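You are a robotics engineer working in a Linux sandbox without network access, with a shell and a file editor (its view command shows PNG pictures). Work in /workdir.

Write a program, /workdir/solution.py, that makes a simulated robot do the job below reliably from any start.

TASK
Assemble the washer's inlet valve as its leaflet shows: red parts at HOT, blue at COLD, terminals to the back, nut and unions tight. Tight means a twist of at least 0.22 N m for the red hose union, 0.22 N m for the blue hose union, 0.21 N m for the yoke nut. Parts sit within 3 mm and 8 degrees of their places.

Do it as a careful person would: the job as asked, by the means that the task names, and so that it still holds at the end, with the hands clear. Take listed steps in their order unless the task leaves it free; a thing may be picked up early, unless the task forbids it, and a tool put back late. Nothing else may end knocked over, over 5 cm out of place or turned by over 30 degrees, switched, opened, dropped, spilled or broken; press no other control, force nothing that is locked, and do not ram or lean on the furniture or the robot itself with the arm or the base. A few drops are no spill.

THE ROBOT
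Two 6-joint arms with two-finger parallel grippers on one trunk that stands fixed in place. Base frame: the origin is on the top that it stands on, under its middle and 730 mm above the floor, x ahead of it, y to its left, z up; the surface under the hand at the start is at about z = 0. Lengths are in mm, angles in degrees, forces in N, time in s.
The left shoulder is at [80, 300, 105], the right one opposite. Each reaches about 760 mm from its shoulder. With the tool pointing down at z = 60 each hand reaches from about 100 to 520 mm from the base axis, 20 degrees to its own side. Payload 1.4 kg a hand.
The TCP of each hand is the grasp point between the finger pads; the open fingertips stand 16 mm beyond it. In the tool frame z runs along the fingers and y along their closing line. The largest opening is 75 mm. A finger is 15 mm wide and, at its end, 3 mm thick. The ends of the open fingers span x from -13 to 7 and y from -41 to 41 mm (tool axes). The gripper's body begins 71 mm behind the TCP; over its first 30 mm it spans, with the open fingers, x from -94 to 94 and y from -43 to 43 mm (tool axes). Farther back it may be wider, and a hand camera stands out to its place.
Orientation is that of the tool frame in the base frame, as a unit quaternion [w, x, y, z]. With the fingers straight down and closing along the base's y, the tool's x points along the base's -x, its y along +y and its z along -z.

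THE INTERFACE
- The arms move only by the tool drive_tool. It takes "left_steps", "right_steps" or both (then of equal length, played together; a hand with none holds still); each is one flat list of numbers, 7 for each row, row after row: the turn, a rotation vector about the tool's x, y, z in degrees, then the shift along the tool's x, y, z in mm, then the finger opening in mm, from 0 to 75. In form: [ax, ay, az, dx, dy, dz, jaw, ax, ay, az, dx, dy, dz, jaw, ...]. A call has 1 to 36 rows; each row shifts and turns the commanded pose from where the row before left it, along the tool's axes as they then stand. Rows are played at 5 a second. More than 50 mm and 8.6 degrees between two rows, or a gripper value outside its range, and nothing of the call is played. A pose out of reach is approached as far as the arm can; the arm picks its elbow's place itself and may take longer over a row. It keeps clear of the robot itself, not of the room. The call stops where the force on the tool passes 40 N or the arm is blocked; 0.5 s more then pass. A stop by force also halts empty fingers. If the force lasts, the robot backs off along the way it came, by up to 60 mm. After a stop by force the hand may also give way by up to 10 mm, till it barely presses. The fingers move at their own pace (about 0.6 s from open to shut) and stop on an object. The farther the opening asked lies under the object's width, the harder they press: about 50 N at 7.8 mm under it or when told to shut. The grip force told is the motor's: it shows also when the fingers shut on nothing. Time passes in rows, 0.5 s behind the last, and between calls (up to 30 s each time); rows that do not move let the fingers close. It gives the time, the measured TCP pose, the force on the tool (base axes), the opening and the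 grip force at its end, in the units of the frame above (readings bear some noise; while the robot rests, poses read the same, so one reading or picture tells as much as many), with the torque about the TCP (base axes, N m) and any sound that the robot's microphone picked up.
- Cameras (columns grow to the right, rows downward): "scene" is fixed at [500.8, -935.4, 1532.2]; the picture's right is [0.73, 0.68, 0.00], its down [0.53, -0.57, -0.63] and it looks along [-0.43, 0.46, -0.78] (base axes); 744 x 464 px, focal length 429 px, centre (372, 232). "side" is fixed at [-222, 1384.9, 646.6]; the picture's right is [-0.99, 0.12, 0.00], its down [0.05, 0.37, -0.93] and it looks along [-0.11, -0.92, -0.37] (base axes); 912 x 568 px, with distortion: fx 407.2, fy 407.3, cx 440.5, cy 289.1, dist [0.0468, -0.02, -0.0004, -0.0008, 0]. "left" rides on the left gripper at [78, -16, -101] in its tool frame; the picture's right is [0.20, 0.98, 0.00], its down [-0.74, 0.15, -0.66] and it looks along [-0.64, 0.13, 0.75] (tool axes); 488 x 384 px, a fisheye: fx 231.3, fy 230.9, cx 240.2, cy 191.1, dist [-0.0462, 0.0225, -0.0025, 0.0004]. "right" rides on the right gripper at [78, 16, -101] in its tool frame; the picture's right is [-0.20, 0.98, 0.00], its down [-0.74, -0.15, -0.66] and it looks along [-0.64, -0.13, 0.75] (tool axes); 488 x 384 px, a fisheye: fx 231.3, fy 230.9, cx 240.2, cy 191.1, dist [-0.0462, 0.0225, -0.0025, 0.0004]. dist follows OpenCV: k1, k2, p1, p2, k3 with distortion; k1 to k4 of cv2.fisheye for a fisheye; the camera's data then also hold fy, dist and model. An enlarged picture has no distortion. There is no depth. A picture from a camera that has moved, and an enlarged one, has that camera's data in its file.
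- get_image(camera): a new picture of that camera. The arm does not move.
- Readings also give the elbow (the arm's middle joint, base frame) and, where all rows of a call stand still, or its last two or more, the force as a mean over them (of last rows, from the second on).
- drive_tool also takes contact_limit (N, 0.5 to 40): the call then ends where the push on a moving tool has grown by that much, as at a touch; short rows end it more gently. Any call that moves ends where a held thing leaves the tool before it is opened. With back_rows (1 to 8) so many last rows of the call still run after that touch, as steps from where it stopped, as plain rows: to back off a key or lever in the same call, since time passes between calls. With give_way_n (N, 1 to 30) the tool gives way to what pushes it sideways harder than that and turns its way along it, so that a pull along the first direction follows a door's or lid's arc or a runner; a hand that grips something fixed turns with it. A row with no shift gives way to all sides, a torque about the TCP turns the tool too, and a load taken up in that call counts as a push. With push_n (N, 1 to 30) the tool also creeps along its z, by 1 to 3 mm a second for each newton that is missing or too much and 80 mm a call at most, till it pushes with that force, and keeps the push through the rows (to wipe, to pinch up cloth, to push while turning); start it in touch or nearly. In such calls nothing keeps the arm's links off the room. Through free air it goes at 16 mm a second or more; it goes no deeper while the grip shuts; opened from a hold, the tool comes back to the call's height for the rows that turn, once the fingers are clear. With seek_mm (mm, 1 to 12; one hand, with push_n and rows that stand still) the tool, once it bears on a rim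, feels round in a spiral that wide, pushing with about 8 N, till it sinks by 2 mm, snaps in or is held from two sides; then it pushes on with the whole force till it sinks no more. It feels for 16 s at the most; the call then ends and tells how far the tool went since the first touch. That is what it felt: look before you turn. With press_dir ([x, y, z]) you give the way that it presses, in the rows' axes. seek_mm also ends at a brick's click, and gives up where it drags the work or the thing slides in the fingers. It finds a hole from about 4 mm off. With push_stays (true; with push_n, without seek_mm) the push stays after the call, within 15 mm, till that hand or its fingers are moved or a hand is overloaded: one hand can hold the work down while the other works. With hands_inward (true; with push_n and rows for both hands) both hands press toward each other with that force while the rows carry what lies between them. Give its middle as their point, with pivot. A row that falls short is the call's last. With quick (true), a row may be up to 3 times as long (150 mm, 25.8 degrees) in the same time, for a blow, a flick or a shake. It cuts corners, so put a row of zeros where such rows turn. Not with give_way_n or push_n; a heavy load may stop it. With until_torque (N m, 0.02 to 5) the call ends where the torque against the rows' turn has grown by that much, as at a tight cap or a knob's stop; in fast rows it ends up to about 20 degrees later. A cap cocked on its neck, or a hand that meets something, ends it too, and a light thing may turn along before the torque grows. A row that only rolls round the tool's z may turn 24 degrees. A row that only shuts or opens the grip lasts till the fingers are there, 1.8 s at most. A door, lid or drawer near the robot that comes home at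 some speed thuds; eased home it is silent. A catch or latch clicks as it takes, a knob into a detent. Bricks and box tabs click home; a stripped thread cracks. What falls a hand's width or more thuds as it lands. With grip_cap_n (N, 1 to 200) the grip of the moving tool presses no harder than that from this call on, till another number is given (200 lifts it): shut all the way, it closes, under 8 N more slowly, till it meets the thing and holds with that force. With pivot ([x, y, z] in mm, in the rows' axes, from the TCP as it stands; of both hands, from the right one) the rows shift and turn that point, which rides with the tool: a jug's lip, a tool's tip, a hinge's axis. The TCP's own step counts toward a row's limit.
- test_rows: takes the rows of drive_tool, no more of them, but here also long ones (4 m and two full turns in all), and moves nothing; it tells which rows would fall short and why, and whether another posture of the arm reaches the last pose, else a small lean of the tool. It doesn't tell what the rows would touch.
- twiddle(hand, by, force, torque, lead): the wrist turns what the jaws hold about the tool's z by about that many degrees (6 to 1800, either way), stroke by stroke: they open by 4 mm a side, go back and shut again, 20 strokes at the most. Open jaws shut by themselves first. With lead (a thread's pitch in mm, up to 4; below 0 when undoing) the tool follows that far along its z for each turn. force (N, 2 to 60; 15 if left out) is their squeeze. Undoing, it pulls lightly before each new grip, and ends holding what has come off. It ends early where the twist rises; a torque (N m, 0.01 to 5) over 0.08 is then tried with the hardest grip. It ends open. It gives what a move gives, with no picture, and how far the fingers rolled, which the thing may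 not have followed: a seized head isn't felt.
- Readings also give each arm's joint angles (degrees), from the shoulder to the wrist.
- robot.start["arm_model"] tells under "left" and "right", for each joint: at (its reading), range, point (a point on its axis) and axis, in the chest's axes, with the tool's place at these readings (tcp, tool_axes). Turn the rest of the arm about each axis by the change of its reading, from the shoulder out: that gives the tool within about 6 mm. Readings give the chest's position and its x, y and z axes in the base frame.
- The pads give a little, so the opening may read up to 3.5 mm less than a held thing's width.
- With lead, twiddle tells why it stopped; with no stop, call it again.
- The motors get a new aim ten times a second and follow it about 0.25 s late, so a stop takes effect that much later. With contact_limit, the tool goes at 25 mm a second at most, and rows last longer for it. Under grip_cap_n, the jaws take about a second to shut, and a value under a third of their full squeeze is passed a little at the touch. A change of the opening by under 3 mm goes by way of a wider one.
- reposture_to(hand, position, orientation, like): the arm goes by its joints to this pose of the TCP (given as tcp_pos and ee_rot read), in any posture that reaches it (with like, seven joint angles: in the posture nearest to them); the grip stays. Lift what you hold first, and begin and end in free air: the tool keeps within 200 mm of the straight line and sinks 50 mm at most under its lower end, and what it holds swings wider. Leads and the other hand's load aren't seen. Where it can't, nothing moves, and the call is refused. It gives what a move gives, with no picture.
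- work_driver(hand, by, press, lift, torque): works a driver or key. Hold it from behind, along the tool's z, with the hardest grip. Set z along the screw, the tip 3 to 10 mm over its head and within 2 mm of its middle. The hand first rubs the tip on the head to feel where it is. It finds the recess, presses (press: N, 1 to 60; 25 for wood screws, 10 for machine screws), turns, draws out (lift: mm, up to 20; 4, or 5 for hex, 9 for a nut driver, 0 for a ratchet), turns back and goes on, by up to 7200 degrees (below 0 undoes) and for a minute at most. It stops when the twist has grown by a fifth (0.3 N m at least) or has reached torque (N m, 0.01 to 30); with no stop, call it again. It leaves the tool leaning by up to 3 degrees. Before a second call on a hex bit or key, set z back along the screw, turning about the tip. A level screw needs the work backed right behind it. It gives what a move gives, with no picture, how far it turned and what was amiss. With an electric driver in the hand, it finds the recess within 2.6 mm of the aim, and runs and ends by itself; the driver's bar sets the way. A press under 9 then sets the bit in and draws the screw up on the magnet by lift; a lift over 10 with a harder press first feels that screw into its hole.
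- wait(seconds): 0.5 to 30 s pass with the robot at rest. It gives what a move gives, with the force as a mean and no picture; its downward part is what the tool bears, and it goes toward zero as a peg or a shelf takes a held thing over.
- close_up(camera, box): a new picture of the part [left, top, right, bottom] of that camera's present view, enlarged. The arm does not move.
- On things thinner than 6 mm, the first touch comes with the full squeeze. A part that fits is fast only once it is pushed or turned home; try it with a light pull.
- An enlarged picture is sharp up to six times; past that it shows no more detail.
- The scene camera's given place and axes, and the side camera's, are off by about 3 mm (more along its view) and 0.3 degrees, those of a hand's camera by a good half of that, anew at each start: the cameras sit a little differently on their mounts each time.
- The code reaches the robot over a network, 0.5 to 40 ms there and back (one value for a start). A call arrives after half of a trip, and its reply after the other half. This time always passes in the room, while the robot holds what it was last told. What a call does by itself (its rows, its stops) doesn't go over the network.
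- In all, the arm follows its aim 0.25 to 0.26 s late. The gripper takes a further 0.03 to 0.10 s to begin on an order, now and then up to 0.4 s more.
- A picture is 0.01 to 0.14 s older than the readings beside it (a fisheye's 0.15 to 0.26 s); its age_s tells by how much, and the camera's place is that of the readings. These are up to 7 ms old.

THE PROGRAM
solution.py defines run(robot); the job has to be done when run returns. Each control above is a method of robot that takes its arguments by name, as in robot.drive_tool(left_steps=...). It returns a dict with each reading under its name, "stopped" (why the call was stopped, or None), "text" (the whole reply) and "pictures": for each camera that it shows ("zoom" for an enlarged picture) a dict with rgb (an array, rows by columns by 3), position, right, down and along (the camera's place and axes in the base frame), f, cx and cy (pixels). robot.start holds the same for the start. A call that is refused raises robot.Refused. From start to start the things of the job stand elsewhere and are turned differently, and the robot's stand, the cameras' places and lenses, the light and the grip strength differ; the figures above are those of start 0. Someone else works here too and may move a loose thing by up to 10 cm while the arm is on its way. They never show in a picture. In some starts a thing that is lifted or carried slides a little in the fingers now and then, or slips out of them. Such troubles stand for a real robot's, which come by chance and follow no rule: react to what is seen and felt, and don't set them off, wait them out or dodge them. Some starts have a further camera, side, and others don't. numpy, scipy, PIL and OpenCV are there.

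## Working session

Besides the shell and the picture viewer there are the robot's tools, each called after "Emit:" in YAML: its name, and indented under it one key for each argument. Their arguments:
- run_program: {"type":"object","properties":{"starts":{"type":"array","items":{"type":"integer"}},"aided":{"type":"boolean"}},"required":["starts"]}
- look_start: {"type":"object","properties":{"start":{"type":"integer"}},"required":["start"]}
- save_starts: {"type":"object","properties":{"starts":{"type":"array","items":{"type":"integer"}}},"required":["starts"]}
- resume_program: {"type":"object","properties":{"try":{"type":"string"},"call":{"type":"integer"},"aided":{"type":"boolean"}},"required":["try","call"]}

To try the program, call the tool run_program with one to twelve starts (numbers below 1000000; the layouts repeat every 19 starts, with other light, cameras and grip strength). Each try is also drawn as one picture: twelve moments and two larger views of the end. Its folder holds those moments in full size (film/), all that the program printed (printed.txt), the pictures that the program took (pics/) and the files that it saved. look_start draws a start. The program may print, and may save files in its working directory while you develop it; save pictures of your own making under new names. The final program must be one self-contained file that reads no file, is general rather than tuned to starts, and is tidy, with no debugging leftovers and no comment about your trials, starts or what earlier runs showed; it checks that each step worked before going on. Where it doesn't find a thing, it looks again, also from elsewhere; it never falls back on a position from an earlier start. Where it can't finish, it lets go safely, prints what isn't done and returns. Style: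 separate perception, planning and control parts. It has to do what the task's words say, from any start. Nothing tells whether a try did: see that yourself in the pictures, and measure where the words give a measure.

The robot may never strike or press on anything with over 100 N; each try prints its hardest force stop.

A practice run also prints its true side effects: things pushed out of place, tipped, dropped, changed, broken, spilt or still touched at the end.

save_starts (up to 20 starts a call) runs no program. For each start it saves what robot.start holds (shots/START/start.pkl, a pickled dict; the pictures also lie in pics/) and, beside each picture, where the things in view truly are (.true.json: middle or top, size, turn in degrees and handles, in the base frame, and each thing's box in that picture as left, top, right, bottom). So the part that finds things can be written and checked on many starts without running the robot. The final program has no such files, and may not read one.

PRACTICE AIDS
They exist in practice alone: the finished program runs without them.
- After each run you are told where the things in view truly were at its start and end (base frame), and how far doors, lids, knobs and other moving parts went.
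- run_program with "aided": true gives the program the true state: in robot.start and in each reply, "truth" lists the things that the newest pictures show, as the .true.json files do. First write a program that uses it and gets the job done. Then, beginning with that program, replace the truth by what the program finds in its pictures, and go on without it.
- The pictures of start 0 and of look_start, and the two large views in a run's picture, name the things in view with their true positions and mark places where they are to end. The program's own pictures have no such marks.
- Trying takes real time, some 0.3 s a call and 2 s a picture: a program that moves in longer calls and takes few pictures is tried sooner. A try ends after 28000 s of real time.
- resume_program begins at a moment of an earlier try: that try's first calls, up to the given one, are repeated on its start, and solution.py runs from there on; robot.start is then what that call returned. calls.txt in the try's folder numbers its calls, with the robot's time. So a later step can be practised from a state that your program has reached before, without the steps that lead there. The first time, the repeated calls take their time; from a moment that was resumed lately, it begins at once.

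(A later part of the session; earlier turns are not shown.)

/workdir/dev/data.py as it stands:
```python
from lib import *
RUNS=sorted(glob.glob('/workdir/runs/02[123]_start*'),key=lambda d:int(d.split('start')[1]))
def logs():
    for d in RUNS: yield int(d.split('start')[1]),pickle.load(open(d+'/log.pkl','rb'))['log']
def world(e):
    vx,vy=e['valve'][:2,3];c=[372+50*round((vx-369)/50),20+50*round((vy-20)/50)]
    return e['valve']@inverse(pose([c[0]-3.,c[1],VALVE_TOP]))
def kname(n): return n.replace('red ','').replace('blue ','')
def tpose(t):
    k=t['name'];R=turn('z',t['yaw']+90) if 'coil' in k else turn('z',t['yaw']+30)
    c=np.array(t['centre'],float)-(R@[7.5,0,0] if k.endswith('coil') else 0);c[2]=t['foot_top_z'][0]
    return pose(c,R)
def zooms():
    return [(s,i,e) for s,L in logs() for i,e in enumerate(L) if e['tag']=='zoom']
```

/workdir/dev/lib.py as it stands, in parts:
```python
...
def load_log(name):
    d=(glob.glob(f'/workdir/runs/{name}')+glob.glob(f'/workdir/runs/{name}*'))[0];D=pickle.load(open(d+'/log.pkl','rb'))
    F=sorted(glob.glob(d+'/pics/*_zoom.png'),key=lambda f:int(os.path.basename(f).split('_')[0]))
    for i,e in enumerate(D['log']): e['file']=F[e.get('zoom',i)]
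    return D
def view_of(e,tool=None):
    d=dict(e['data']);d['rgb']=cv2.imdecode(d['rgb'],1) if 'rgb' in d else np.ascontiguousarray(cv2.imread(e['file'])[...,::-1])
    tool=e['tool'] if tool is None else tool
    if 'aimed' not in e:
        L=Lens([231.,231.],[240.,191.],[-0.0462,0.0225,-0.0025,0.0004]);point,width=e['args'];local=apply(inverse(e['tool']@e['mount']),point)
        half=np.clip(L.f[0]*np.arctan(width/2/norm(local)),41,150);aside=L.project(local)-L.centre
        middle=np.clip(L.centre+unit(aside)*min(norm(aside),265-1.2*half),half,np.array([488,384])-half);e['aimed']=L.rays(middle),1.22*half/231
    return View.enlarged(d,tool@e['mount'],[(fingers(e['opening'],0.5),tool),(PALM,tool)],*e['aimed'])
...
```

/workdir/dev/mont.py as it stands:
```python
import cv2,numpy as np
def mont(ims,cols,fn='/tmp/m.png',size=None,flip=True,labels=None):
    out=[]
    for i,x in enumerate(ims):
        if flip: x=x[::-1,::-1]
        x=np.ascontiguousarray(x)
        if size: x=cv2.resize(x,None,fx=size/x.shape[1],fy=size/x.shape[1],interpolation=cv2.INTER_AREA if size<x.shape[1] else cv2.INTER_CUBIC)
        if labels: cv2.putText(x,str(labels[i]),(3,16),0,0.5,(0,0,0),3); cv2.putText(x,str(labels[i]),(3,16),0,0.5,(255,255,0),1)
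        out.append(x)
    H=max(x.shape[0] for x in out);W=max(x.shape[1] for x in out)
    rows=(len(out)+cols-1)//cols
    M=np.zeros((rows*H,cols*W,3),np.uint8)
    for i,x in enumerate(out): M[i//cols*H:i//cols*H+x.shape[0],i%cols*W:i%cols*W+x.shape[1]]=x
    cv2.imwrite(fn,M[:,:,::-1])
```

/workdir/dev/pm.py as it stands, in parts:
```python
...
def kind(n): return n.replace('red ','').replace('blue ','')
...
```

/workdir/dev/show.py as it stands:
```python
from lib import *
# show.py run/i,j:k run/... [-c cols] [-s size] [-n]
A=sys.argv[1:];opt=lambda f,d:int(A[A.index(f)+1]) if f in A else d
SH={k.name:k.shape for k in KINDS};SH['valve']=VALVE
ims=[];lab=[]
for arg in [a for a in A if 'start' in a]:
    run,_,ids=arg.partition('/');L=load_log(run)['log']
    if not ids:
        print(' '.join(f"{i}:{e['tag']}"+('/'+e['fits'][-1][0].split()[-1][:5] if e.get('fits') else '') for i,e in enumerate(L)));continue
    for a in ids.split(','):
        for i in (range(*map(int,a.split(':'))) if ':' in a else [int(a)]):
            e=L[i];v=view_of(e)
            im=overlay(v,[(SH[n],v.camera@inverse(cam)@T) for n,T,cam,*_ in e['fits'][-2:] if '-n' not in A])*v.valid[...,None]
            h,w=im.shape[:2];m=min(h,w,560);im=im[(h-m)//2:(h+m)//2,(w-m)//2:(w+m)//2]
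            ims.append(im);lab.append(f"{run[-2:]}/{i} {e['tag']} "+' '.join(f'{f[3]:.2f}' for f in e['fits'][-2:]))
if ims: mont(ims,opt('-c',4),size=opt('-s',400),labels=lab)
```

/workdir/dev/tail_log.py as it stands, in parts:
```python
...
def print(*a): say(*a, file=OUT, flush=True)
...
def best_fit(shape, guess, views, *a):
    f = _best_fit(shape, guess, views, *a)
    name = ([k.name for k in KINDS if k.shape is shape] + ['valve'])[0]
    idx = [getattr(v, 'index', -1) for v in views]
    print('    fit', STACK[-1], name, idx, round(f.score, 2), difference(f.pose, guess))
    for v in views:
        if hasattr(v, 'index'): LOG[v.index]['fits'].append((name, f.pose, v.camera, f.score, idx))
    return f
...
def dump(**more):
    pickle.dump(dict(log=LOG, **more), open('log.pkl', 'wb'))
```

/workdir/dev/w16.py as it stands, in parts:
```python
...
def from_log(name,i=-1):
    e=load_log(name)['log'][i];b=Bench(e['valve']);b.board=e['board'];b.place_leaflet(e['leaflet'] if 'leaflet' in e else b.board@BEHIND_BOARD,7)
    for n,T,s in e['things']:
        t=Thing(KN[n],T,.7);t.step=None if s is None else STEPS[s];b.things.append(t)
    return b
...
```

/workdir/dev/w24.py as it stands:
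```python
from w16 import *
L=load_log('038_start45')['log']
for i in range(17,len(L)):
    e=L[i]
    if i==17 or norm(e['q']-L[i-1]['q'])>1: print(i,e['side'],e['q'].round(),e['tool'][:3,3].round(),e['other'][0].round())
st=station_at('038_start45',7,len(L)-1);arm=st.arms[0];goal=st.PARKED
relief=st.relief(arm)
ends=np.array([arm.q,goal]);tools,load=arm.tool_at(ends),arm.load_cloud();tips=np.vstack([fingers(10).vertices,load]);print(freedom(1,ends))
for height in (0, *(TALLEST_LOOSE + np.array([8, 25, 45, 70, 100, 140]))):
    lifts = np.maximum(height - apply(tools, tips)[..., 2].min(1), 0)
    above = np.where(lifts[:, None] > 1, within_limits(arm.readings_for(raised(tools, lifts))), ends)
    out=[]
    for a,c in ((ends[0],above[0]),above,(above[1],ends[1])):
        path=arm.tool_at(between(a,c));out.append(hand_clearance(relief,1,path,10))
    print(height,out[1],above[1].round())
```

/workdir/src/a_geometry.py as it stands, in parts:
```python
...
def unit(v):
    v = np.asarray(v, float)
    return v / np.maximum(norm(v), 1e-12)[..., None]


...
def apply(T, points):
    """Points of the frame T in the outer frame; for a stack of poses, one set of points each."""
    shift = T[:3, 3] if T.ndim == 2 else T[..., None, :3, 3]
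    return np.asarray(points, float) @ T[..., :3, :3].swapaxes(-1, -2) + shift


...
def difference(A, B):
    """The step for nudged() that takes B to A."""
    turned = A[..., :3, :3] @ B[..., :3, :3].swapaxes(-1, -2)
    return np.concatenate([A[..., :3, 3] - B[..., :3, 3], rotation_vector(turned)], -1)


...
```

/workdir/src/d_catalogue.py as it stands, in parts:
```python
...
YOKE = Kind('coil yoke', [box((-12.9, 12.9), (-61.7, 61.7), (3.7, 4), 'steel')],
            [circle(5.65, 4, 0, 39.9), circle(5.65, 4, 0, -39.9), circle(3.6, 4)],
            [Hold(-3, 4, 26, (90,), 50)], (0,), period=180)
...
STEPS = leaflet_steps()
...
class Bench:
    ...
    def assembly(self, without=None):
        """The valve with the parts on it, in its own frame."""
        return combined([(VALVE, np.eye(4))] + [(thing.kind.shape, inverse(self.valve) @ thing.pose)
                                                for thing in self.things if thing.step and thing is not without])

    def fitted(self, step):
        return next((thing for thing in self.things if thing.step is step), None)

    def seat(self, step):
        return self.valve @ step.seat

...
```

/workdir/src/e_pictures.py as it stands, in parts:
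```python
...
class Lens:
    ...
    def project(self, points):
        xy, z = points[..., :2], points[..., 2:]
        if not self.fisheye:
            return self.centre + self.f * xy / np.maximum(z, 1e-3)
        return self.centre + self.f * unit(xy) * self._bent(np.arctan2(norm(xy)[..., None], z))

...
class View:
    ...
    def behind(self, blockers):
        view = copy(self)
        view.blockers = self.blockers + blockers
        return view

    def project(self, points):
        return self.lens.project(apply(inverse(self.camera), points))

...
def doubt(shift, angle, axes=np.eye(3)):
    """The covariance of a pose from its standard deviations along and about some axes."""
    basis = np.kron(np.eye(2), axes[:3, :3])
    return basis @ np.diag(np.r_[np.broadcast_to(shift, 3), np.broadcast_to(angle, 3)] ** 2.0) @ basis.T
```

View /tmp/m.png

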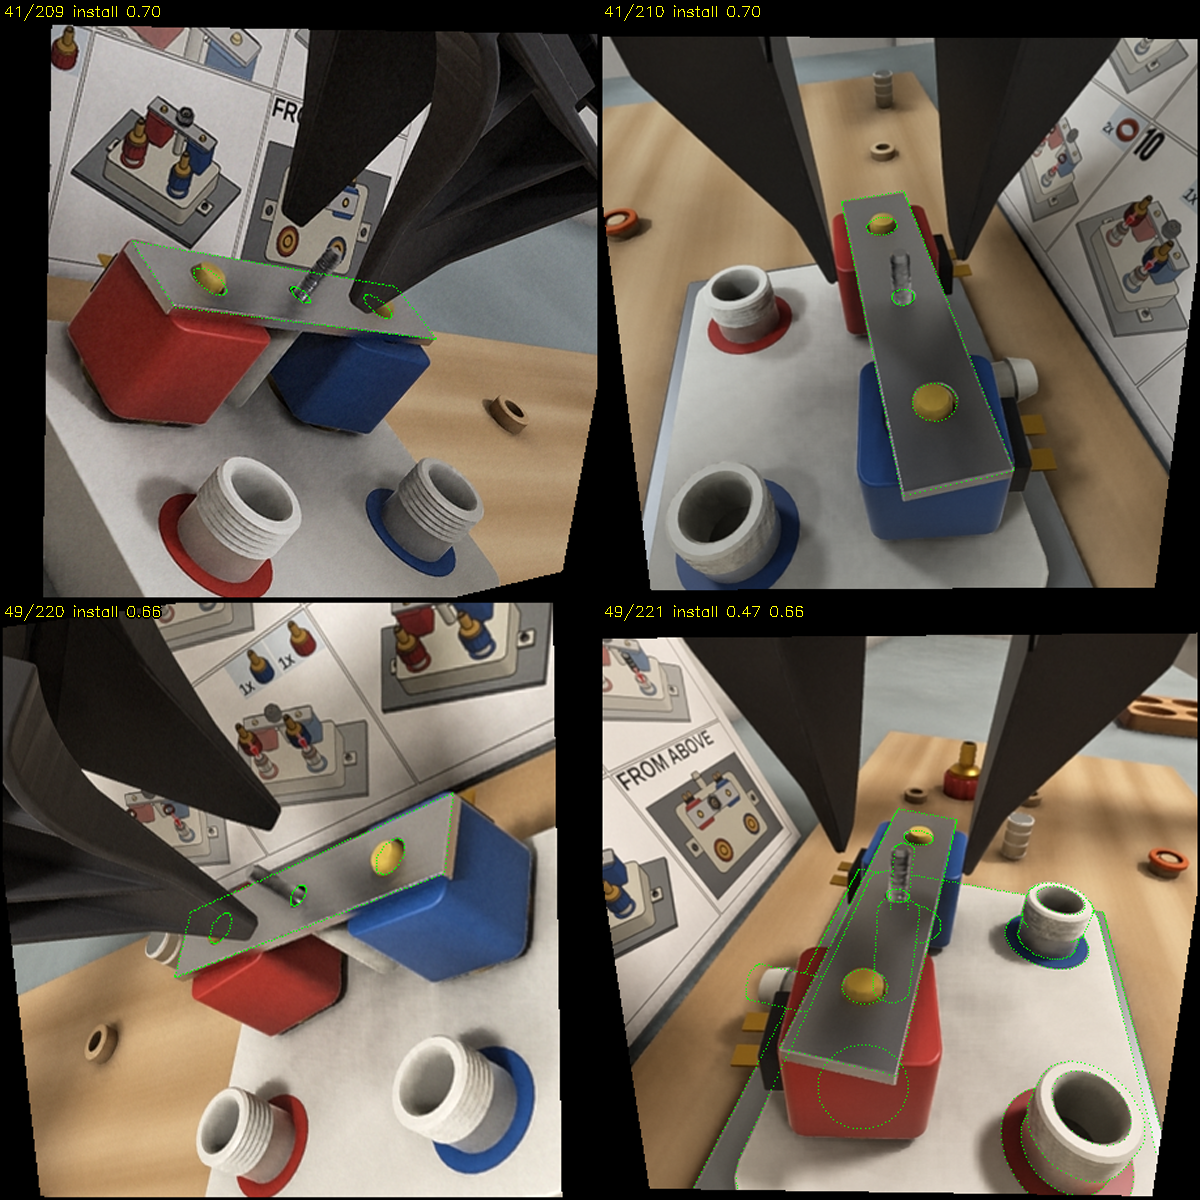

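```bash
cd /workdir && for s in 41 49; do awk '/^== yoke call/,/^== yoke nut/' runs/038_start$s/out.txt | cut -c1-170 | grep -v "recognise\|anchor"; echo; done; cat dev/feas.py | head -60
```

```text
== yoke call 457 t 629.8 real 1169 cpu 166 pics 199 MB 295
   plan right final at [275.  -5.  18.] tilt 1 lean 20 stroke 0.0 [ 53.  15. 109.  37. -12. -36.] [ 28.  34.  65.  69. -17. -62.]
   plan right final at [276.  -7.  19.] tilt 0 lean 20 stroke 0.0 [ 53.  15. 108.  38. -12. -37.] [ 28.  34.  65.  69. -17. -62.]
    fit pick coil yoke [201] 0.77 [-0.81  0.2   1.12  0.36  0.2  -0.01]
     line pick [ 0.15 -0.43  0.28 -0.02 -0.03 -0.06] F [-0.6 -0.1 -0.2] M [ 0.    0.03 -0.03] w 53.6 ff 0.0
     shut F [0.7 0.9 0.1] M [0.02 0.01 0.  ] w 25.5 ff 30.1
    fit check_load coil yoke [202] 0.73 [ 0.2  -0.09  0.2   0.07  0.45 -0.04]
    fit insert coil yoke [204, 203] 0.63 [-0.43 -0.82  1.34 -0.86 -0.41 -0.26]
    gauge 32.3 [-0.96 -1.59] 1.3
     line insert [ 0.54 -0.32 -0.15  0.06 -0.42 -0.03] F [3.4 2.4 0. ] M [-0.02  0.01  0.03] w 25.5 ff 29.8
     line insert [ 0.86  0.07  2.15  0.15 -0.36  0.06] F [-2.3 -1.2 -1.5] M [-0.05 -0.04  0.02] w 25.5 ff 29.4
     line insert [-0.61  0.03 -2.18 -0.02 -0.02  0.04] F [5.1 2.2 1.8] M [-0.03  0.04  0.01] w 25.5 ff 29.3
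     line insert [ 0.72  0.03  1.67  0.22 -0.26 -0.01] F [-3.6 -1.2 -2.2] M [-0.04 -0.03 -0.01] w 25.5 ff 29.7
     line insert [-1.22  0.6   5.82  0.32  0.12  0.14] F [-2.3 -3.3  7.3] M [0.1  0.01 0.03] w 25.5 ff 29.7
     press  [ 0.1  0.1 -0. ] F [-2.5 -3.1  6.9] M [ 0.08  0.05 -0.01] w 25.5 ff 29.6
    fit insert coil yoke [206, 205] 0.62 [ 0.16  0.29 -0.17  3.65  0.01  0.21]
    gauge 4.8 [-0.44  0.75] 4.1
     wriggle [-2.18 -1.34  0.   -4.06  0.01 -0.16] [ 0.24 -0.95  0.65] F [-4.6 -1.  -0.7] M [-0.04 -0.03 -0.07] w 25.5 ff 29.6
     wriggle [ 3.18  0.72 -0.    0.01 -0.02  0.19] [ 1.27 -0.16 -3.38] F [-0.2  0.4  1. ] M [-0.01  0.01 -0.01] w 25.5 ff 29.4
     wriggle [-1.07  1.23 -0.    0.26 -0.12  0.26] [-0.36  1.86 -0.41] F [4.9 2.3 5.8] M [-0.16  0.13 -0.07] w 25.5 ff 29.6
    fit insert coil yoke [208, 207] 0.66 [ 0.09 -0.93  0.65 -0.09 -0.93  0.02]
    gauge 1.1 [ 0.74 -0.15] 1.1
    fit install coil yoke [210, 209] 0.7 [ 0.69 -0.12  1.2  -0.1  -0.82  0.15]
   seated at [   0.69   -0.12    1.2     1.29   -0.16 -179.58]
    TRUE [('coil yoke', [450.0, -79.0, 89.0], -90.0, 0, [87.0, 91.0])]
== yoke nut call 491 t 688.3 real 1339 cpu 183 pics 211 MB 295

== yoke call 468 t 629.9 real 1230 cpu 169 pics 210 MB 488
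   plan left final at [272.  96.  19.] tilt 0 lean 25 stroke 0.0 [-37.  -0. 126.  36.  23.  50.] [-31.  39.  57.  68.  24.  56.]
   plan left final at [271.  97.  19.] tilt 0 lean 25 stroke 0.0 [-37.  -0. 126.  36.  23.  51.] [-31.  39.  58.  67.  24.  57.]
    fit pick coil yoke [212] 0.73 [-1.64 -0.25  0.82  0.32 -0.41  0.18]
     line pick [-0.42 -0.36 -0.01 -0.18  0.18 -0.19] F [ 2.7 -2.   0.3] M [-0.01 -0.02 -0.06] w 53.6 ff 0.0
     shut F [-0.2  0.3  0.7] M [-0.04  0.04 -0.06] w 25.6 ff 27.8
    fit check_load coil yoke [213] 0.7 [ 0.23 -1.19 -0.45 -0.51 -0.7  -0.14]
    fit insert coil yoke [215, 214] 0.59 [-0.27  1.42  1.09  0.68  1.43  0.53]
    gauge 30.7 [-0.11  3.62] 2.1
     line insert [-0.05 -0.52  0.34 -0.36 -0.04  0.08] F [ 5.4 -2.5  0.1] M [0.   0.01 0.  ] w 25.6 ff 27.1
     line insert [ 0.65 -0.62  1.53 -0.44 -0.14 -0.06] F [-4.   1.8 -3.6] M [ 0.01 -0.01 -0.03] w 25.6 ff 27.0
     line insert [ 0.15 -0.86  0.6   0.   -0.08 -0.09] F [-6.9  2.5 -3.6] M [-0.06  0.01 -0.03] w 25.6 ff 27.4
     line insert [-0.45 -0.42  0.64  0.16  0.08 -0.13] F [ 3.3 -0.6  0.7] M [-0.01  0.06 -0.03] w 25.6 ff 27.3
      [488] stopped: touch
     line insert [-0.75 -0.3  24.66 -0.28  0.   -0.1 ] F [-5.8  3.6 -1.3] M [-0.07  0.04 -0.02] w 25.6 ff 27.3
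     press  [-0.1   0.21 -0.53] F [-5.1  3.8  3.5] M [ 0.03  0.03 -0.02] w 25.6 ff 27.7
    fit insert coil yoke [217, 216] 0.57 [ 0.06  0.22 -0.08 -0.12  0.09  0.03]
    gauge 22.9 [0.82 1.85] 0.6
     wriggle [-3.19 -0.22  0.    0.55  0.19 -0.24] [  0.92  -0.82 -15.92] F [ 4.2 -2.4  3.7] M [ 0.18  0.01 -0.06] w 25.6 ff 27.4
     wriggle [-0.74 -4.   -0.   -0.13  0.75  0.82] [-2.22 -2.54 -5.81] F [-2.7  2.5  1.8] M [ 0.06  0.05 -0.05] w 25.6 ff 27.3
     wriggle [ 0.54  1.39 -0.   -0.15  0.06 -0.28] [1.07 0.38 0.05] F [ 4.1 -0.6  5.9] M [ 0.18  0.1  -0.11] w 25.6 ff 27.1
    fit insert valve [219] 0.48 [-0.4  -0.54  0.72 -0.06 -0.1   0.1 ]
    fit insert coil yoke [219, 218] 0.6 [-0.1   0.18  0.62  0.43 -1.64 -0.47]
    gauge 1.0 [ 0.86 -0.46] 1.4
    fit install valve [221] 0.47 [ 0.06  0.04  0.04  0.11 -0.24 -0.22]
    fit install coil yoke [221, 220] 0.66 [ 0.85  0.    0.94  0.28 -1.57  0.45]
   seated at [  0.85   0.     0.94  -2.46  -0.46 179.85]
    TRUE [('coil yoke', [449.0, 19.0, 89.0], -90.0, 0, [87.0, 91.0]), ('valve body', [422.0, 20.0, 60.0], -90.0, 0, [12.0, 109.0])]
== yoke nut call 500 t 682.7 real 1389 cpu 187 pics 222 MB 488

# offline planning check: every part of some layouts, lying ones in many headings
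from lib import *
from sim import Kin
from data import tpose
KN={k.name:k for k in KINDS}
def bench_of(s):
    tr=truth(s);y=[t for t in tr if t['name']=='coil yoke'][0]['centre']
    b=Bench(pose([y[0]+140,y[1]-75.5,48.]));b.place_leaflet(b.board@BEHIND_BOARD@pose([0,{11:40,12:21,6:18,4:14}.get(s,3),0]),7)
    for t in tr:
        if t['name'] in KN:
            k=KN[t['name']]
            if t['tilt']>5:
                T=grounded(k,pose(R=turn('x',t['tilt'])));T=shifted(T,(np.array(t['centre'])-apply(T,k.shape.middle))*[1,1,0])
            else: T=tpose(t) if k is not YOKE else pose([*t['centre'][:2],20.],turn('z',t['yaw']+90))
            b.things.append(Thing(k,T,.8))
    return b
def chain(st,b,part,step):
    out=[];T0=part.pose
    for _ in range(4):
        P=TransferPlanner(st.arms,b,part,step,0,None);tr=P.best()
        if tr is None: out.append('NONE');break
        end=tr.goal
        out.append(f"{tr.arm.name[0]}{180-tilt(part.pose@tr.grip):.0f}>{180-tilt(end@tr.grip):.0f}"+('F' if tr.final else f't{tilt(end):.0f}'))
        if tr.final: break
        part.pose=end if tilt(end)>part.kind.tipping+15 else pose([*end[:2,3],12],upright(end)[:3,:3])
    part.pose=T0;return ' '.join(out)
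if __name__=='__main__':
  for s in map(int,sys.argv[2:]):
    st=Station(Kin(s));b=st.bench=bench_of(s);t0=time.time()
    for step in STEPS:
        c=b.candidates(step.kind)
        if not c:
            part=Thing(step.kind,b.seat(step),1);b.things.append(part)
        else:
            part=min(c,key=lambda p:-p.middle[1]*step.seat[1,3])
            if tilt(part.pose)>5:
                T0=part.pose;m=part.middle;r=[]
                for a in range(0,360,int(sys.argv[1])):
                    T=pose(m)@spin(a)@pose(-m)@T0;part.pose=T
                    if tilt(T)>80 or apply(T,part.kind.cloud)[:,2].min()>-1 and (apply(T,part.kind.cloud)[:,2]>=b.ground.height(apply(T,part.kind.cloud))-3).all(): r.append(chain(st,b,part,step))
                print(s,step.name,m.round(),round(tilt(T0)),r,flush=True)
            else:
                r=chain(st,b,part,step)
                if ' ' in r or 'NONE' in r: print(s,step.name,part.middle.round(),r,flush=True)
        part.pose,part.step=b.seat(step),step
```

```bash
cd /workdir/dev && export OMP_NUM_THREADS=1 OPENBLAS_NUM_THREADS=1; cat > w25.py <<'E'
from w16 import *
for name in sorted(os.listdir('../runs')):
    if not name.startswith(('038','036')): continue
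    L=load_log(name)['log']
    ids=[i for i,e in enumerate(L) if e['tag']=='install' and sum(s is not None for _,_,s in e['things'] or [])==8 and e['fits'] and 'yoke' in e['fits'][-1][0]]
    if len(ids)<2: continue
    i,j=ids[-2:];b=from_log(name,j)
    y=[t for t in b.things if t.kind is YOKE][0];y.pose=L[j]['fits'][-1][1];y.step=STEPS[8]
    out=[]
    for st in STEPS[6:8]:
        c=b.fitted(st);vs=[]
        for k in (j,i):
            v=view_of(L[k]);v.camera=L[k]['fits'][-1][2];vs.append(v.behind([(b.assembly(c),b.valve)]))
        f=best_fit(c.kind.shape,c.pose,vs,doubt(.5,(.5,.5,6)),.7)
        tr={t['name']:t['yaw'] for t in L[j]['truth']+L[i]['truth']}
        out.append((round(f.score,2),round(difference(f.pose,b.seat(st))[5],1),[v+90 for n,v in tr.items() if n.startswith(c.kind.name[:3]) and 'coil' in n]))
    print(name,out)
E
python3 w25.py
```

```text
036_start20 [(np.float64(0.74), np.float64(0.6), [0.0]), (np.float64(0.75), np.float64(0.1), [0.0])]
036_start25 [(np.float64(0.6), np.float64(-0.4), [0.0]), (np.float64(0.68), np.float64(0.4), [0.0])]
036_start27 [(np.float64(0.6), np.float64(-0.6), [-1.0]), (np.float64(0.65), np.float64(0.8), [1.0])]
036_start28 [(np.float64(0.74), np.float64(0.4), [0.0]), (np.float64(0.71), np.float64(-0.3), [0.0])]
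036_start32 [(np.float64(0.65), np.float64(-0.3), [0.0]), (np.float64(0.66), np.float64(-0.6), [0.0])]
038_start38 [(np.float64(0.66), np.float64(0.5), [1.0]), (np.float64(0.62), np.float64(-0.3), [-1.0])]
038_start41 [(np.float64(0.59), np.float64(-3.4), [-3.0]), (np.float64(0.69), np.float64(-8.4), [-9.0])]
038_start42 [(np.float64(0.6), np.float64(-3.1), [-3.0]), (np.float64(0.71), np.float64(-5.1), [-5.0])]
038_start48 [(np.float64(0.68), np.float64(-0.5), [-1.0]), (np.float64(0.72), np.float64(-0.0), [0.0])]
038_start49 [(np.float64(0.66), np.float64(11.6), [12.0]), (np.float64(0.58), np.float64(0.4), [1.0])]
038_start50 [(np.float64(0.77), np.float64(-0.5), [-1.0]), (np.float64(0.6), np.float64(-0.1), [-1.0])]
038_start52 [(np.float64(0.74), np.float64(0.4), [0.0]), (np.float64(0.67), np.float64(-0.5), [0.0])]
038_start53 [(np.float64(0.7), np.float64(0.6), [0.0]), (np.float64(0.59), np.float64(0.3), [-1.0])]
038_start54 [(np.float64(0.7), np.float64(-0.7), [-1.0]), (np.float64(0.63), np.float64(1.0), [1.0])]
038_start55 [(np.float64(0.73), np.float64(-0.4), [-1.0]), (np.float64(0.69), np.float64(-0.9), [-1.0])]
038_start56 [(np.float64(0.68), np.float64(-0.2), [0.0]), (np.float64(0.66), np.float64(-0.0), [0.0])]
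```

```bash
cd /workdir/dev && export OMP_NUM_THREADS=1 OPENBLAS_NUM_THREADS=1; python3 w24.py; tail -5 ../runs/038_start45/out.txt | cut -c1-200; cat sim.py
```

```text
17 -1 [17. 13. 57. 79.  4.  3.] [ 413. -198.  273.] [ 25. -19. 105.  70.  -1.   0.]
18 1 [-15. -17.  97.  66.   4. -84.] [328. 177. 253.] [-25. -20. 105.  70.   1.   0.]
30 1 [ 11.   1.  81.  65.   3. -71.] [427. 330. 251.] [-25. -20. 105.  70.   1.   0.]
35 1 [-43.  -5.  88.  63.   3. -87.] [286.  25. 247.] [-25. -20. 105.  70.   1.   0.]
40 1 [ 44.   5.  85.  77.  -0. -54.] [299. 492. 188.] [-25. -20. 105.  70.   1.   0.]
42 1 [-21.  14.  65.  68.   2. -63.] [432. 115. 248.] [-25. -20. 105.  70.   1.   0.]
43 1 [ 16.  21.  54.  71.   1. -47.] [482. 390. 252.] [-25. -20. 105.  70.   1.   0.]
44 1 [-40.  48.  34.  84.  -2.  44.] [440.  39. 128.] [-25. -20. 105.  70.   1.   0.]
[ 4.39 18.  ]
0 [ 3.  8. 18. 18. 18. 18. 18. 18. 18. 18. 18. 18. 18. 18. 18. 18. 18. 18. 18. 18. 18. 18. 18. 18. 18. 18. 18. 18. 18. 18. 18. 18. 18. 18. 18. 18. 18. 18. 18. 18. 18. 18.
 18. 18. 18. 18. 18. 18. 18.] [ 25. -20. 105.  70.   0.   0.]
70.0 [ 3.  8. 18. 18. 18. 18. 18. 18. 18. 18. 18. 18. 18. 18. 18. 18. 18. 18. 18. 18. 18. 18. 18. 18. 18. 18. 18. 18. 18. 18. 18. 18. 18. 18. 18. 18. 18. 18. 18. 18. 18. 18.
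 18. 18. 18. 18. 18. 18. 18.] [ 25. -20. 105.  70.   0.   0.]
87.0 [ 3.  8. 18. 18. 18. 18. 18. 18. 18. 18. 18. 18. 18. 18. 18. 18. 18. 18. 18. 18. 18. 18. 18. 18. 18. 18. 18. 18. 18. 18. 18. 18. 18. 18. 18. 18. 18. 18. 18. 18. 18. 18.
 18. 18. 18. 18. 18. 18. 18.] [ 25. -20. 105.  70.   0.   0.]
107.0 [ 3.  8. 18. 18. 18. 18. 18. 18. 18. 18. 18. 18. 18. 18. 18. 18. 18. 18. 18. 18. 18. 18. 18. 18. 18. 18. 18. 18. 18. 18. 18. 18. 18. 18. 18. 18. 18. 18. 18. 18. 18. 18.
 18. 18. 18. 18. 18. 18. 18.] [ 25. -20. 105.  70.   0.   0.]
132.0 [-1. -1. -1.  5. 12. 18. 18. 18. 18. 18. 18. 18. 18. 18. 18. 18. 18. 18. 18. 18. 18. 18. 18. 18. 18. 18. 18. 18. 18. 18. 18. 18. 18. 18. 18. 18. 18. 18. 18. 18. 18. 18.
 18. 18. 18. 18. 18. 18. 18. 18. 18. 18.] [ 25. -20. 105.  70.   0.   0.]
162.0 [-1.  0.  8. 18. 18. 18. 18. 18. 18. 18. 18. 18. 18. 18. 18. 18. 18. 18. 18. 18. 18. 18. 18. 18. 18. 18. 18. 18. 18. 18. 18. 18. 18. 18. 18. 18. 18. 18. 18. 18. 18. 18.
 18. 18. 18. 18. 18. 18. 18. 18. 18. 18.] [ 25. -20. 105.  70.   0.   0.]
202.0 [ 5. 12. 18. 18. 18. 18. 18. 18. 18. 18. 18. 18. 18. 18. 18. 18. 18. 18. 18. 18. 18. 18. 18. 18. 18. 18. 18. 18. 18. 18. 18. 18. 18. 18. 18. 18. 18. 18. 18. 18. 18. 18.
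 18. 18. 18. 18. 18. 18. 18. 18.] [ 25. -20. 103.  72.   0.   0.]
    recognise 50 [ 305. -154.   22.] ('hose washer', array([ 284.8, -170.8,   22.1]), 0, 0.78) 0.6s
Stopped: there is no clear way
left arm: there is no clear way
Not done: diaphragm at HOT, diaphragm at COLD, plunger at HOT, plunger at COLD, plunger guide at HOT, plunger guide at COLD, coil at HOT, coil at COLD, yoke, yoke nut, strainer at HOT, strainer at COL
end call 84 t 118.4 real 241 cpu 40 pics 51 MB 358
# kinematic stand-in for the robot: catches plain errors in planning code
from lib import *
class Kin:
    Refused=RuntimeError
    def __init__(s,n):
        s.start=load_start(n);s.r={k:v for k,v in s.start.items() if k!='pictures'};s.r['stopped']=None;s.n=0;s.t=0
    def drive_tool(s,**k):
        for h in SIDES:
            if h+'_steps' in k:
                T=pose(np.array(s.r[h+'_tcp_pos']),Rotation.from_quat(np.roll(s.r[h+'_ee_rot'],-1)).as_matrix())
                for row in np.reshape(k[h+'_steps'],(-1,7)):
                    assert norm(row[:3])<=8.6 and norm(row[3:6])<=50,row
                    T=T@pose(row[3:6],rotation(row[:3]));s.t+=.2
                s.r=dict(s.r);s.r[h+'_tcp_pos']=T[:3,3];s.r[h+'_ee_rot']=np.roll(Rotation.from_matrix(T[:3,:3]).as_quat(),1);s.r[h+'_gripper_width']=row[6]
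        s.t+=.5;return s.r
    def close_up(s,camera,box):
        s.n+=1;L=Lens.of(s.start['pictures'][camera]);b=np.array(box,float);m=(b[:2]+b[2:])/2
        P=L.rays(np.array([[b[0],m[1]],[b[2],m[1]],[m[0],b[1]],[m[0],b[3]]]));xy=P[:,:2]/P[:,2:];f=488/np.ptp(xy,axis=0).max();c=244-f*(xy.max(0)+xy.min(0))/2
        return dict(pictures=dict(zoom=dict(rgb=np.zeros((488,488,3),np.uint8),f=f,cx=c[0],cy=c[1])))
if __name__=='__main__':
  for x,y in((422,120),(372,-80),(422,20)):
    r=Kin(5);st=Station(r);st.bench=Bench(pose([x-3,y,47]));sc=Scout(st)
    for a in st.arms: st.park(a)
    log=[]
    def lr(self,arm,points,worth,own,f=Scout.look_round):
        n=r.n;f(self,arm,points,worth,own);print(arm.name,arm.q.round(),arm.tool[:3,3].round(),r.n-n,(worth>0).sum());log.append((points,worth))
    sc.look_round=lambda *a:lr(sc,*a)
    t=time.time();P=search_points(st.bench,80);sc.survey(P);print(len(P),r.n,r.t,time.time()-t);P,w=log[-1];print(P[w>0,:2].round().astype(int).tolist())
```

```bash
cd /workdir/dev && export OMP_NUM_THREADS=1 OPENBLAS_NUM_THREADS=1; rm -f /tmp/m.png; awk '/^== strainer at HOT/,/^== washer at HOT/' ../runs/038_start53/out.txt | cut -c1-170 | grep -v "anchor\| None " | head -120; python3 show.py 038_start53/251,252,254,322,384:388 -c 4 -s 420
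```

```text
== strainer at HOT call 735 t 1150.1 real 2361 cpu 249 pics 251 MB 294
   plan left staging at [181. 328.   8.] tilt 92 lean 99 stroke 0 [ 33.  -7. 140.  58.   5. -27.] [-51.  42.  71.  74.  12. -50.]
    recognise 251 [165. 328.   8.] ('strainer', array([176.4, 326.9,   7.9]), 89, 0.33) 2.0s
   plan left staging at [176. 327.   8.] tilt 89 lean 97 stroke 0 [ 33. -10. 143.  58.   5. -27.] [-51.  42.  72.  73.  12. -51.]
    fit pick strainer [252] 0.32 [ 0.14 -0.15  1.3   1.71 -0.34 -0.2 ]
strainer at HOT: it is not where it was
    recognise 254 [154. 334.  22.] ('strainer', array([175.5, 327.1,  14.4]), 93, 0.3) 0.7s
   survey done; missing [] 16 call 749 t 1177.1 real 2392 cpu 255 pics 255 MB 299
   survey done; missing [] 16 call 754 t 1183.3 real 2400 cpu 257 pics 258 MB 299
   survey done; missing [] 16 call 837 t 1281.5 real 2563 cpu 291 pics 322 MB 299
   survey done; missing [] 16 call 837 t 1281.5 real 2563 cpu 291 pics 322 MB 299
== strainer at HOT call 837 t 1281.5 real 2563 cpu 291 pics 322 MB 299
   plan left staging at [175. 327.  14.] tilt 93 lean 100 stroke 0 [ 34. -11. 142.  59.   5. -27.] [-51.  42.  72.  73.  12. -51.]
strainer at HOT: it is not where it was
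   survey done; missing ['strainer'] 15 call 847 t 1294.9 real 2577 cpu 295 pics 325 MB 302
    recognise 328 [175. 331.  22.] ('strainer', array([181.1, 330.1,   6.3]), 90, 0.29) 0.8s
   survey done; missing [] 16 call 859 t 1307.1 real 2596 cpu 301 pics 334 MB 302
   survey done; missing [] 16 call 926 t 1395.1 real 2713 cpu 328 pics 384 MB 304
   survey done; missing [] 16 call 926 t 1395.1 real 2713 cpu 328 pics 384 MB 304
== strainer at HOT call 926 t 1395.1 real 2713 cpu 328 pics 384 MB 304
   plan left staging at [181. 330.   6.] tilt 90 lean 97 stroke 0 [ 34.  -8. 142.  57.   5. -27.] [-51.  42.  72.  73.  12. -51.]
    recognise 384 [166. 330.   6.] ('strainer', array([176.9, 326.3,   8. ]), 89, 0.32) 0.8s
   plan left staging at [177. 326.   8.] tilt 89 lean 104 stroke 0 [ 38.   7. 136.  62.   9. -21.] [ -45.   21.  112.   37.   29. -108.]
    recognise 385 [161. 326.   8.] ('strainer', array([175.6, 325.8,   9.2]), 88, 0.39) 0.6s
    fit pick strainer [386] 0.4 [ 0.16 -0.24  0.41 -0.64  0.94 -0.08]
      [937] stopped: touch
     line pick [-0.76 -2.21  6.52 -0.51  0.06 -0.1 ] F [ 2.3  2.5 -0.3] M [-0.07  0.02 -0.02] w 61.6 ff 0.1
      [938] stopped: touch
     line pick [-0.78 -2.74  6.52 -1.08  0.33  0.42] F [1.1 1.8 0. ] M [-0.05  0.02  0.02] w 61.6 ff 0.1
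      [939] stopped: touch
     line pick [-1.07 -3.03  6.54 -1.16  0.41  0.31] F [-0.2 -0.3  0.7] M [-0.03  0.04  0.02] w 61.6 ff 0.0
     line pick [-1.01 -2.35  5.42 -0.93  0.39  0.11] F [0.7 5.8 7.4] M [-0.04 -0.34  0.24] w 61.2 ff 0.1
     line pick [-1.38 -2.08  4.67 -1.35  0.22 -0.15] F [ 0.9  7.1 16.1] M [ 0.04 -0.62  0.3 ] w 61.2 ff 0.1
     shut F [0.9 3.4 5.2] M [-0.06 -0.11  0.05] w 31.8 ff 26.0
      [945] stopped: touch
     line set_down [-0.24 -0.33  5.42 -0.2   0.31 -0.11] F [ 0.   0.4 -0.3] M [-0.12  0.   -0.06] w 31.8 ff 26.1
     press  [-0.85 -0.94 -1.01] F [-0.7  1.6  5.7] M [ 0.13  0.04 -0.02] w 31.8 ff 25.8
   plan left final at [260. -47.  19.] tilt 88 lean 45 stroke 0.0 [-78.  22. 103.  43. -43. -76.] [-59.  24. 102.  49. -45.  89.]
    recognise 387 [245. -47.  19.] ('strainer', array([261.5, -47.3,  21. ]), 89, 0.42) 0.9s
   plan left final at [261. -47.  21.] tilt 89 lean 45 stroke 0.0 [-78.  23. 102.  45. -43. -77.] [-59.  24. 102.  49. -45.  89.]
    fit pick strainer [388] 0.57 [ 1.98  1.11 -0.   -0.29 -2.13 -0.36]
     line pick [ 2.59 -1.19  0.54 -0.66 -1.1   0.35] F [-0.1 -3.3  2.6] M [-0.02  0.    0.01] w 45.1 ff 0.2
     line pick [ 2.04 -0.18  0.41 -0.38 -0.68  0.24] F [0.  1.5 0.8] M [-0.03 -0.04  0.02] w 45.1 ff 0.1
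     line pick [ 0.02 -0.19  1.13  0.29  0.23  0.08] F [-0.6 -0.6  2.4] M [-0.04 -0.03  0.01] w 45.1 ff 0.1
     shut F [ 0.  -1.9  2.6] M [ 0.    0.01 -0.03] w 15.4 ff 26.1
    fit check_load strainer [389] 0.43 [-0.33 -0.15  0.05 -0.06  1.81 -0.67]
    fit insert valve [390] 0.49 [-2.32 -4.52  0.29  0.16  0.04 -1.39]
    fit insert strainer [391, 390] 0.67 [ 0.27  0.8   2.7   1.16 -1.95  0.04]
    gauge 34.8 [0.36 0.83] 2.4
     line insert [-0.38 -0.12 -0.57  0.24  0.08 -0.04] F [-0.7  0.2  0.3] M [-0.02 -0.01  0.03] w 15.4 ff 25.1
     line insert [-0.16 -0.28  0.03  0.28  0.09 -0.1 ] F [-1.   0.1  0.6] M [-0.01 -0.06  0.01] w 15.4 ff 26.1
     line insert [ 0.11  0.9   1.3  -0.06 -0.17  0.1 ] F [ 0.3 -0.2  1.5] M [0.02 0.   0.01] w 15.4 ff 25.4
    fit insert valve [392] 0.46 [ 0.73  1.43 -1.22  0.24 -0.22 -0.23]
    fit insert valve [393] 0.5 [-1.04 -0.95 -0.53 -0.13  0.06  0.29]
    fit insert strainer [393, 392] 0.74 [-0.02 -0.15  0.72 -0.36 -0.35 -0.01]
    gauge 6.6 [0.61 0.35] 0.6
    fit install valve [394] 0.45 [-0.38 -0.52  0.33 -0.06  0.04  0.06]
    fit install strainer [395, 394] 0.71 [ 0.76 -0.4  -0.34 -0.34 -2.17 -0.02]
   seated at [  0.76  -0.4   -0.34  -2.47  -0.96 119.9 ]
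    TRUE [('strainer', [391.0, 64.0, 64.0], 106.0, 0, [48.0, 79.0])]
== strainer at COLD call 974 t 1473.7 real 2824 cpu 345 pics 396 MB 304
   plan right final at [ 304. -207.   15.] tilt 11 lean 15 stroke 0.0 [ 27.   1. 121.  50.   2. -31.] [40. 31. 74. 59. -1. -4.]
    recognise 396 [ 304. -204.   30.] ('strainer', array([ 304.4, -201.6,   12.1]), 1, 0.57) 0.2s
   plan right final at [ 304. -202.   12.] tilt 1 lean 15 stroke 0.0 [ 21.  -4. 126.  43.   3.   8.] [40. 32. 72. 61. -0. -4.]
    recognise 397 [ 304. -202.   28.] ('strainer', array([ 304.4, -202.3,   12.3]), 1, 0.57) 0.3s
    fit pick strainer [399] 0.38 [-0.57  0.38 -0.11 -0.13 -0.5   1.19]
     line pick [-0.16  0.95 -0.05  0.16  0.05 -0.68] F [1.3 0.4 0.1] M [ 0.03  0.05 -0.04] w 45.1 ff 0.1
     line pick [ 0.06 -0.93 -0.85 -0.01 -0.23 -0.01] F [1.7 1.1 0.2] M [-0.05  0.01 -0.08] w 45.1 ff 0.0
     line pick [ 0.95 -0.03 -0.06 -0.01 -0.23 -0.01] F [-0.4 -1.5 -0.9] M [0.02 0.03 0.01] w 45.1 ff 0.0
     line pick [ 0.76 -0.13  0.75 -0.04 -0.01 -0.01] F [-2.1 -1.1 -0.3] M [ 0.02 -0.01  0.  ] w 45.1 ff 0.0
     line pick [-0.14 -0.04  0.05 -0.07  0.1   0.11] F [0.5 0.1 0.8] M [-0.01 -0.02 -0.01] w 45.1 ff 0.1
     shut F [-0.1 -0.8 -0.1] M [-0.01 -0.01 -0.01] w 15.7 ff 28.5
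    fit check_load strainer [400] 0.57 [ 0.42  0.29 -1.39 -0.36  5.08 -0.06]
    fit insert strainer [402, 401] 0.51 [-0.39 -0.47  0.84  0.56 -0.8   0.26]
    gauge 33.9 [-2.14  4.24] 1.3
     line insert [ 1.26  0.49  1.51  0.48 -0.34 -0.15] F [-3.2 -3.  -2.7] M [ 0.02 -0.03 -0.08] w 15.7 ff 28.8
     line insert [ 0.02  0.05  0.4  -0.05  0.07 -0.07] F [-0.8  0.2  0.6] M [ 0.01 -0.01 -0.01] w 15.7 ff 28.2
     line insert [-1.04  0.67  0.78  0.04  0.09  0.16] F [0.7 0.8 1.1] M [-0.04  0.06  0.05] w 15.7 ff 28.4
    fit insert strainer [404, 403] 0.35 [-1.05  0.32  0.05  0.3   1.4  -0.11]
    gauge 5.0 [-0.84 -0.05] 2.1
    fit install strainer [406, 405] 0.65 [ 0.93  0.37 -0.03  1.22 -1.32  0.26]
   seated at [ 0.93  0.37 -0.03  0.85 -1.61 30.23]
    TRUE [('strainer', [391.0, 64.0, 64.0], 106.0, 0, [48.0, 79.0]), ('strainer', [391.0, -26.0, 64.0], 131.0, 0, [48.0, 79.0])]
== washer at HOT call 1006 t 1516.0 real 2871 cpu 355 pics 407 MB 304
```

View /tmp/m.png

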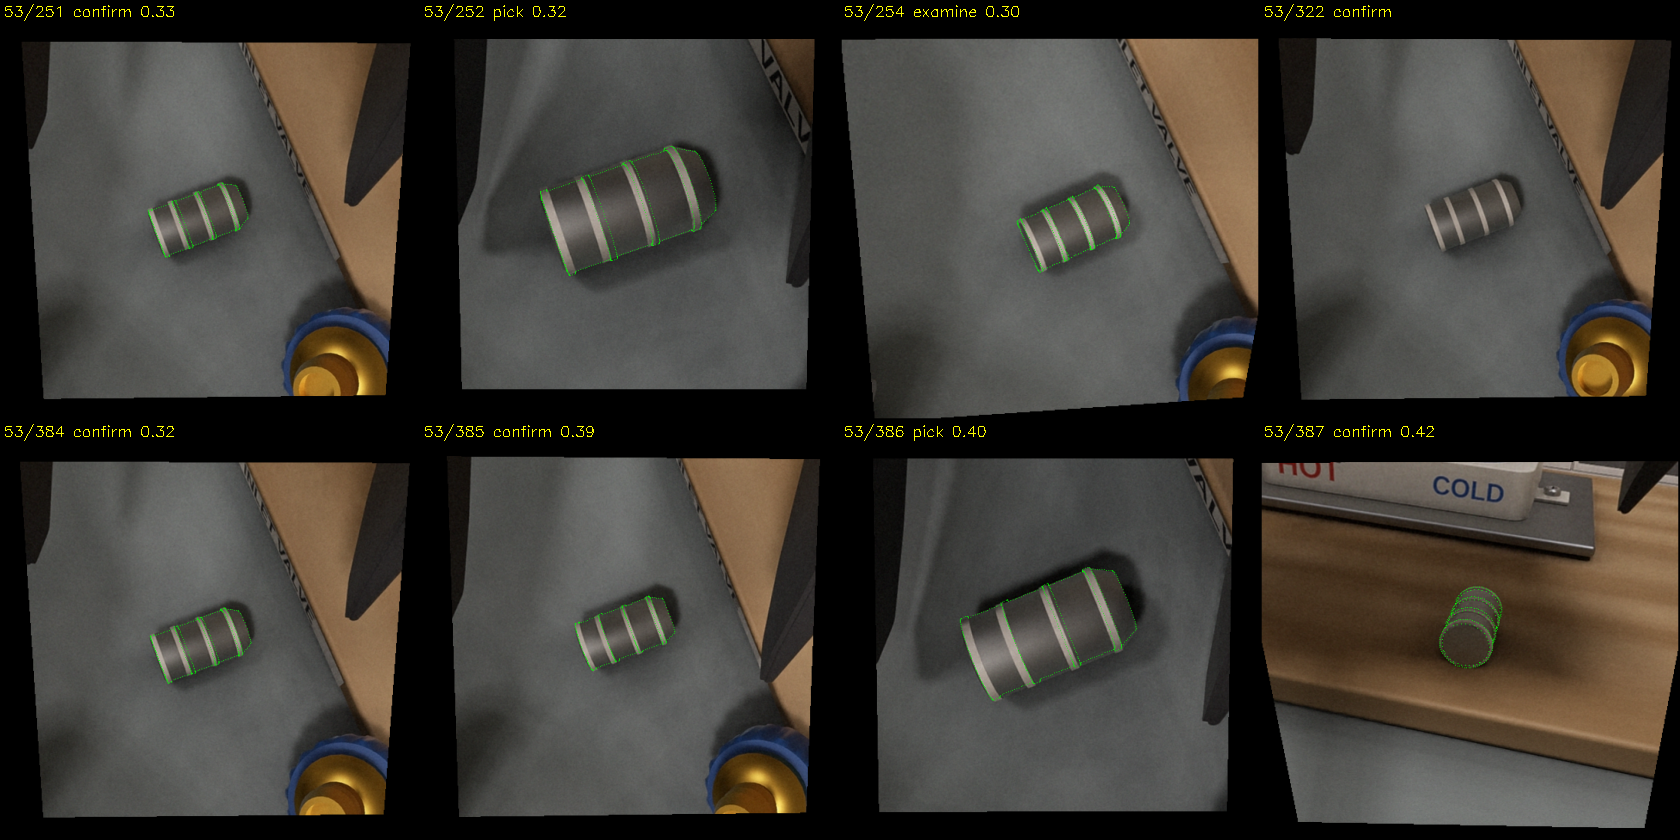

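```bash
cd /workdir/dev && export OMP_NUM_THREADS=1 OPENBLAS_NUM_THREADS=1; rm -f /tmp/m.png; cat > w26.py <<'E'
from lib import *
S=[]
for name in sorted(os.listdir('../runs')):
    if not name.startswith(('038','036')): continue
    L=load_log(name)['log']
    for i,e in enumerate(L):
        if e['fits'] and e['fits'][-1][0]=='strainer' and e['tag'] in('pick','check_load','confirm','insert'):
            n,T,cam,sc,idx=e['fits'][-1]
            v=view_of(e);v.camera=cam
            if e['tag']=='insert':
                continue
            S.append((name,i,e['tag'],T,sc,v))
print(len(S),[(s[0][-2:],s[1],s[2][:2],round(float(s[4]),2)) for s in S])
pickle.dump([(a,b,c,d,e) for a,b,c,d,e,_ in S],open('/tmp/str.pkl','wb'))
ims=[]
for name,i,tag,T,sc,v in [s for s in S if s[0]=='038_start53' and s[1] in(252,386,389,399,400)]+[s for s in S if s[2]=='pick'][:3]:
    # rectify: axis vertical
    m=apply(T,[0,0,15.5]);a=T[:3,2];r=unit(np.cross(a,v.eye-m));n=np.cross(r,a)
    Z,X=np.meshgrid(np.arange(35,-4,-.08),np.arange(-12,12,.08),indexing='ij')
    P=apply(T,[0,0,0])+Z[...,None]*a+X[...,None]*r+np.sqrt(np.maximum(8.3**2-X**2,0))[...,None]*n
    uv=np.float32(v.project(P.reshape(-1,3))).reshape(*X.shape,2);im=cv2.remap(v.rgb,uv[...,0],uv[...,1],cv2.INTER_CUBIC)
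    for z in range(0,32,5): r_=int((35-z)/.08);im[r_,:25]=(0,255,0);cv2.putText(im,str(z),(0,r_-2),0,.4,(255,255,0),1)
    ims.append(im)
cv2.imwrite('/tmp/m.png',np.vstack([np.hstack(ims[:4]),np.hstack(ims[4:8])])[...,::-1])
E
python3 w26.py
```

```text
107 [('20', 202, 'co', 0.68), ('20', 205, 'pi', 0.57), ('20', 206, 'ch', 0.64), ('20', 213, 'co', 0.61), ('20', 214, 'pi', 0.54), ('20', 215, 'ch', 0.58), ('25', 207, 'co', 0.58), ('25', 208, 'pi', 0.57), ('25', 209, 'ch', 0.55), ('25', 216, 'co', 0.58), ('25', 217, 'pi', 0.53), ('25', 218, 'ch', 0.58), ('27', 239, 'co', 0.55), ('27', 241, 'co', 0.63), ('27', 242, 'pi', 0.54), ('27', 243, 'ch', 0.63), ('27', 250, 'co', 0.52), ('27', 251, 'pi', 0.5), ('27', 252, 'ch', 0.55), ('28', 222, 'co', 0.7), ('28', 223, 'pi', 0.58), ('28', 224, 'ch', 0.61), ('28', 231, 'co', 0.55), ('28', 232, 'pi', 0.55), ('28', 233, 'ch', 0.59), ('32', 213, 'co', 0.6), ('32', 215, 'pi', 0.52), ('32', 216, 'ch', 0.49), ('32', 223, 'co', 0.64), ('32', 224, 'pi', 0.6), ('32', 225, 'ch', 0.61), ('38', 236, 'co', 0.61), ('38', 237, 'co', 0.63), ('38', 238, 'pi', 0.54), ('38', 239, 'ch', 0.56), ('38', 246, 'co', 0.6), ('38', 247, 'pi', 0.59), ('38', 248, 'ch', 0.62), ('41', 240, 'co', 0.59), ('41', 241, 'pi', 0.57), ('41', 242, 'ch', 0.61), ('41', 249, 'co', 0.61), ('41', 250, 'pi', 0.56), ('41', 251, 'ch', 0.52), ('42', 216, 'co', 0.64), ('42', 217, 'pi', 0.52), ('42', 218, 'ch', 0.64), ('42', 225, 'co', 0.64), ('42', 226, 'co', 0.64), ('42', 227, 'pi', 0.53), ('42', 228, 'ch', 0.55), ('48', 195, 'co', 0.5), ('48', 196, 'co', 0.66), ('48', 198, 'pi', 0.59), ('48', 199, 'ch', 0.63), ('48', 206, 'co', 0.64), ('48', 207, 'pi', 0.53), ('48', 208, 'pi', 0.53), ('48', 209, 'ch', 0.52), ('49', 243, 'co', 0.59), ('49', 245, 'pi', 0.56), ('49', 246, 'ch', 0.6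), ('49', 253, 'co', 0.57), ('49', 254, 'pi', 0.38), ('49', 255, 'ch', 0.59), ('50', 195, 'co', 0.66), ('50', 196, 'pi', 0.55), ('50', 197, 'ch', 0.65), ('50', 204, 'co', 0.67), ('50', 207, 'pi', 0.54), ('50', 208, 'ch', 0.64), ('52', 207, 'co', 0.67), ('52', 208, 'pi', 0.61), ('52', 209, 'ch', 0.63), ('52', 216, 'co', 0.61), ('52', 217, 'pi', 0.57), ('52', 218, 'ch', 0.53), ('53', 251, 'co', 0.33), ('53', 252, 'pi', 0.32), ('53', 384, 'co', 0.32), ('53', 385, 'co', 0.39), ('53', 386, 'pi', 0.4), ('53', 387, 'co', 0.42), ('53', 388, 'pi', 0.57), ('53', 389, 'ch', 0.43), ('53', 396, 'co', 0.57), ('53', 397, 'co', 0.57), ('53', 399, 'pi', 0.38), ('53', 400, 'ch', 0.57), ('54', 199, 'co', 0.63), ('54', 201, 'pi', 0.56), ('54', 202, 'ch', 0.61), ('54', 209, 'co', 0.59), ('54', 211, 'pi', 0.48), ('54', 212, 'ch', 0.6), ('55', 216, 'co', 0.53), ('55', 218, 'pi', 0.49), ('55', 219, 'ch', 0.59), ('55', 226, 'co', 0.69), ('55', 227, 'pi', 0.6), ('55', 228, 'ch', 0.61), ('56', 226, 'co', 0.57), ('56', 227, 'pi', 0.45), ('56', 228, 'ch', 0.58), ('56', 235, 'co', 0.61), ('56', 237, 'pi', 0.52), ('56', 238, 'ch', 0.58)]
```

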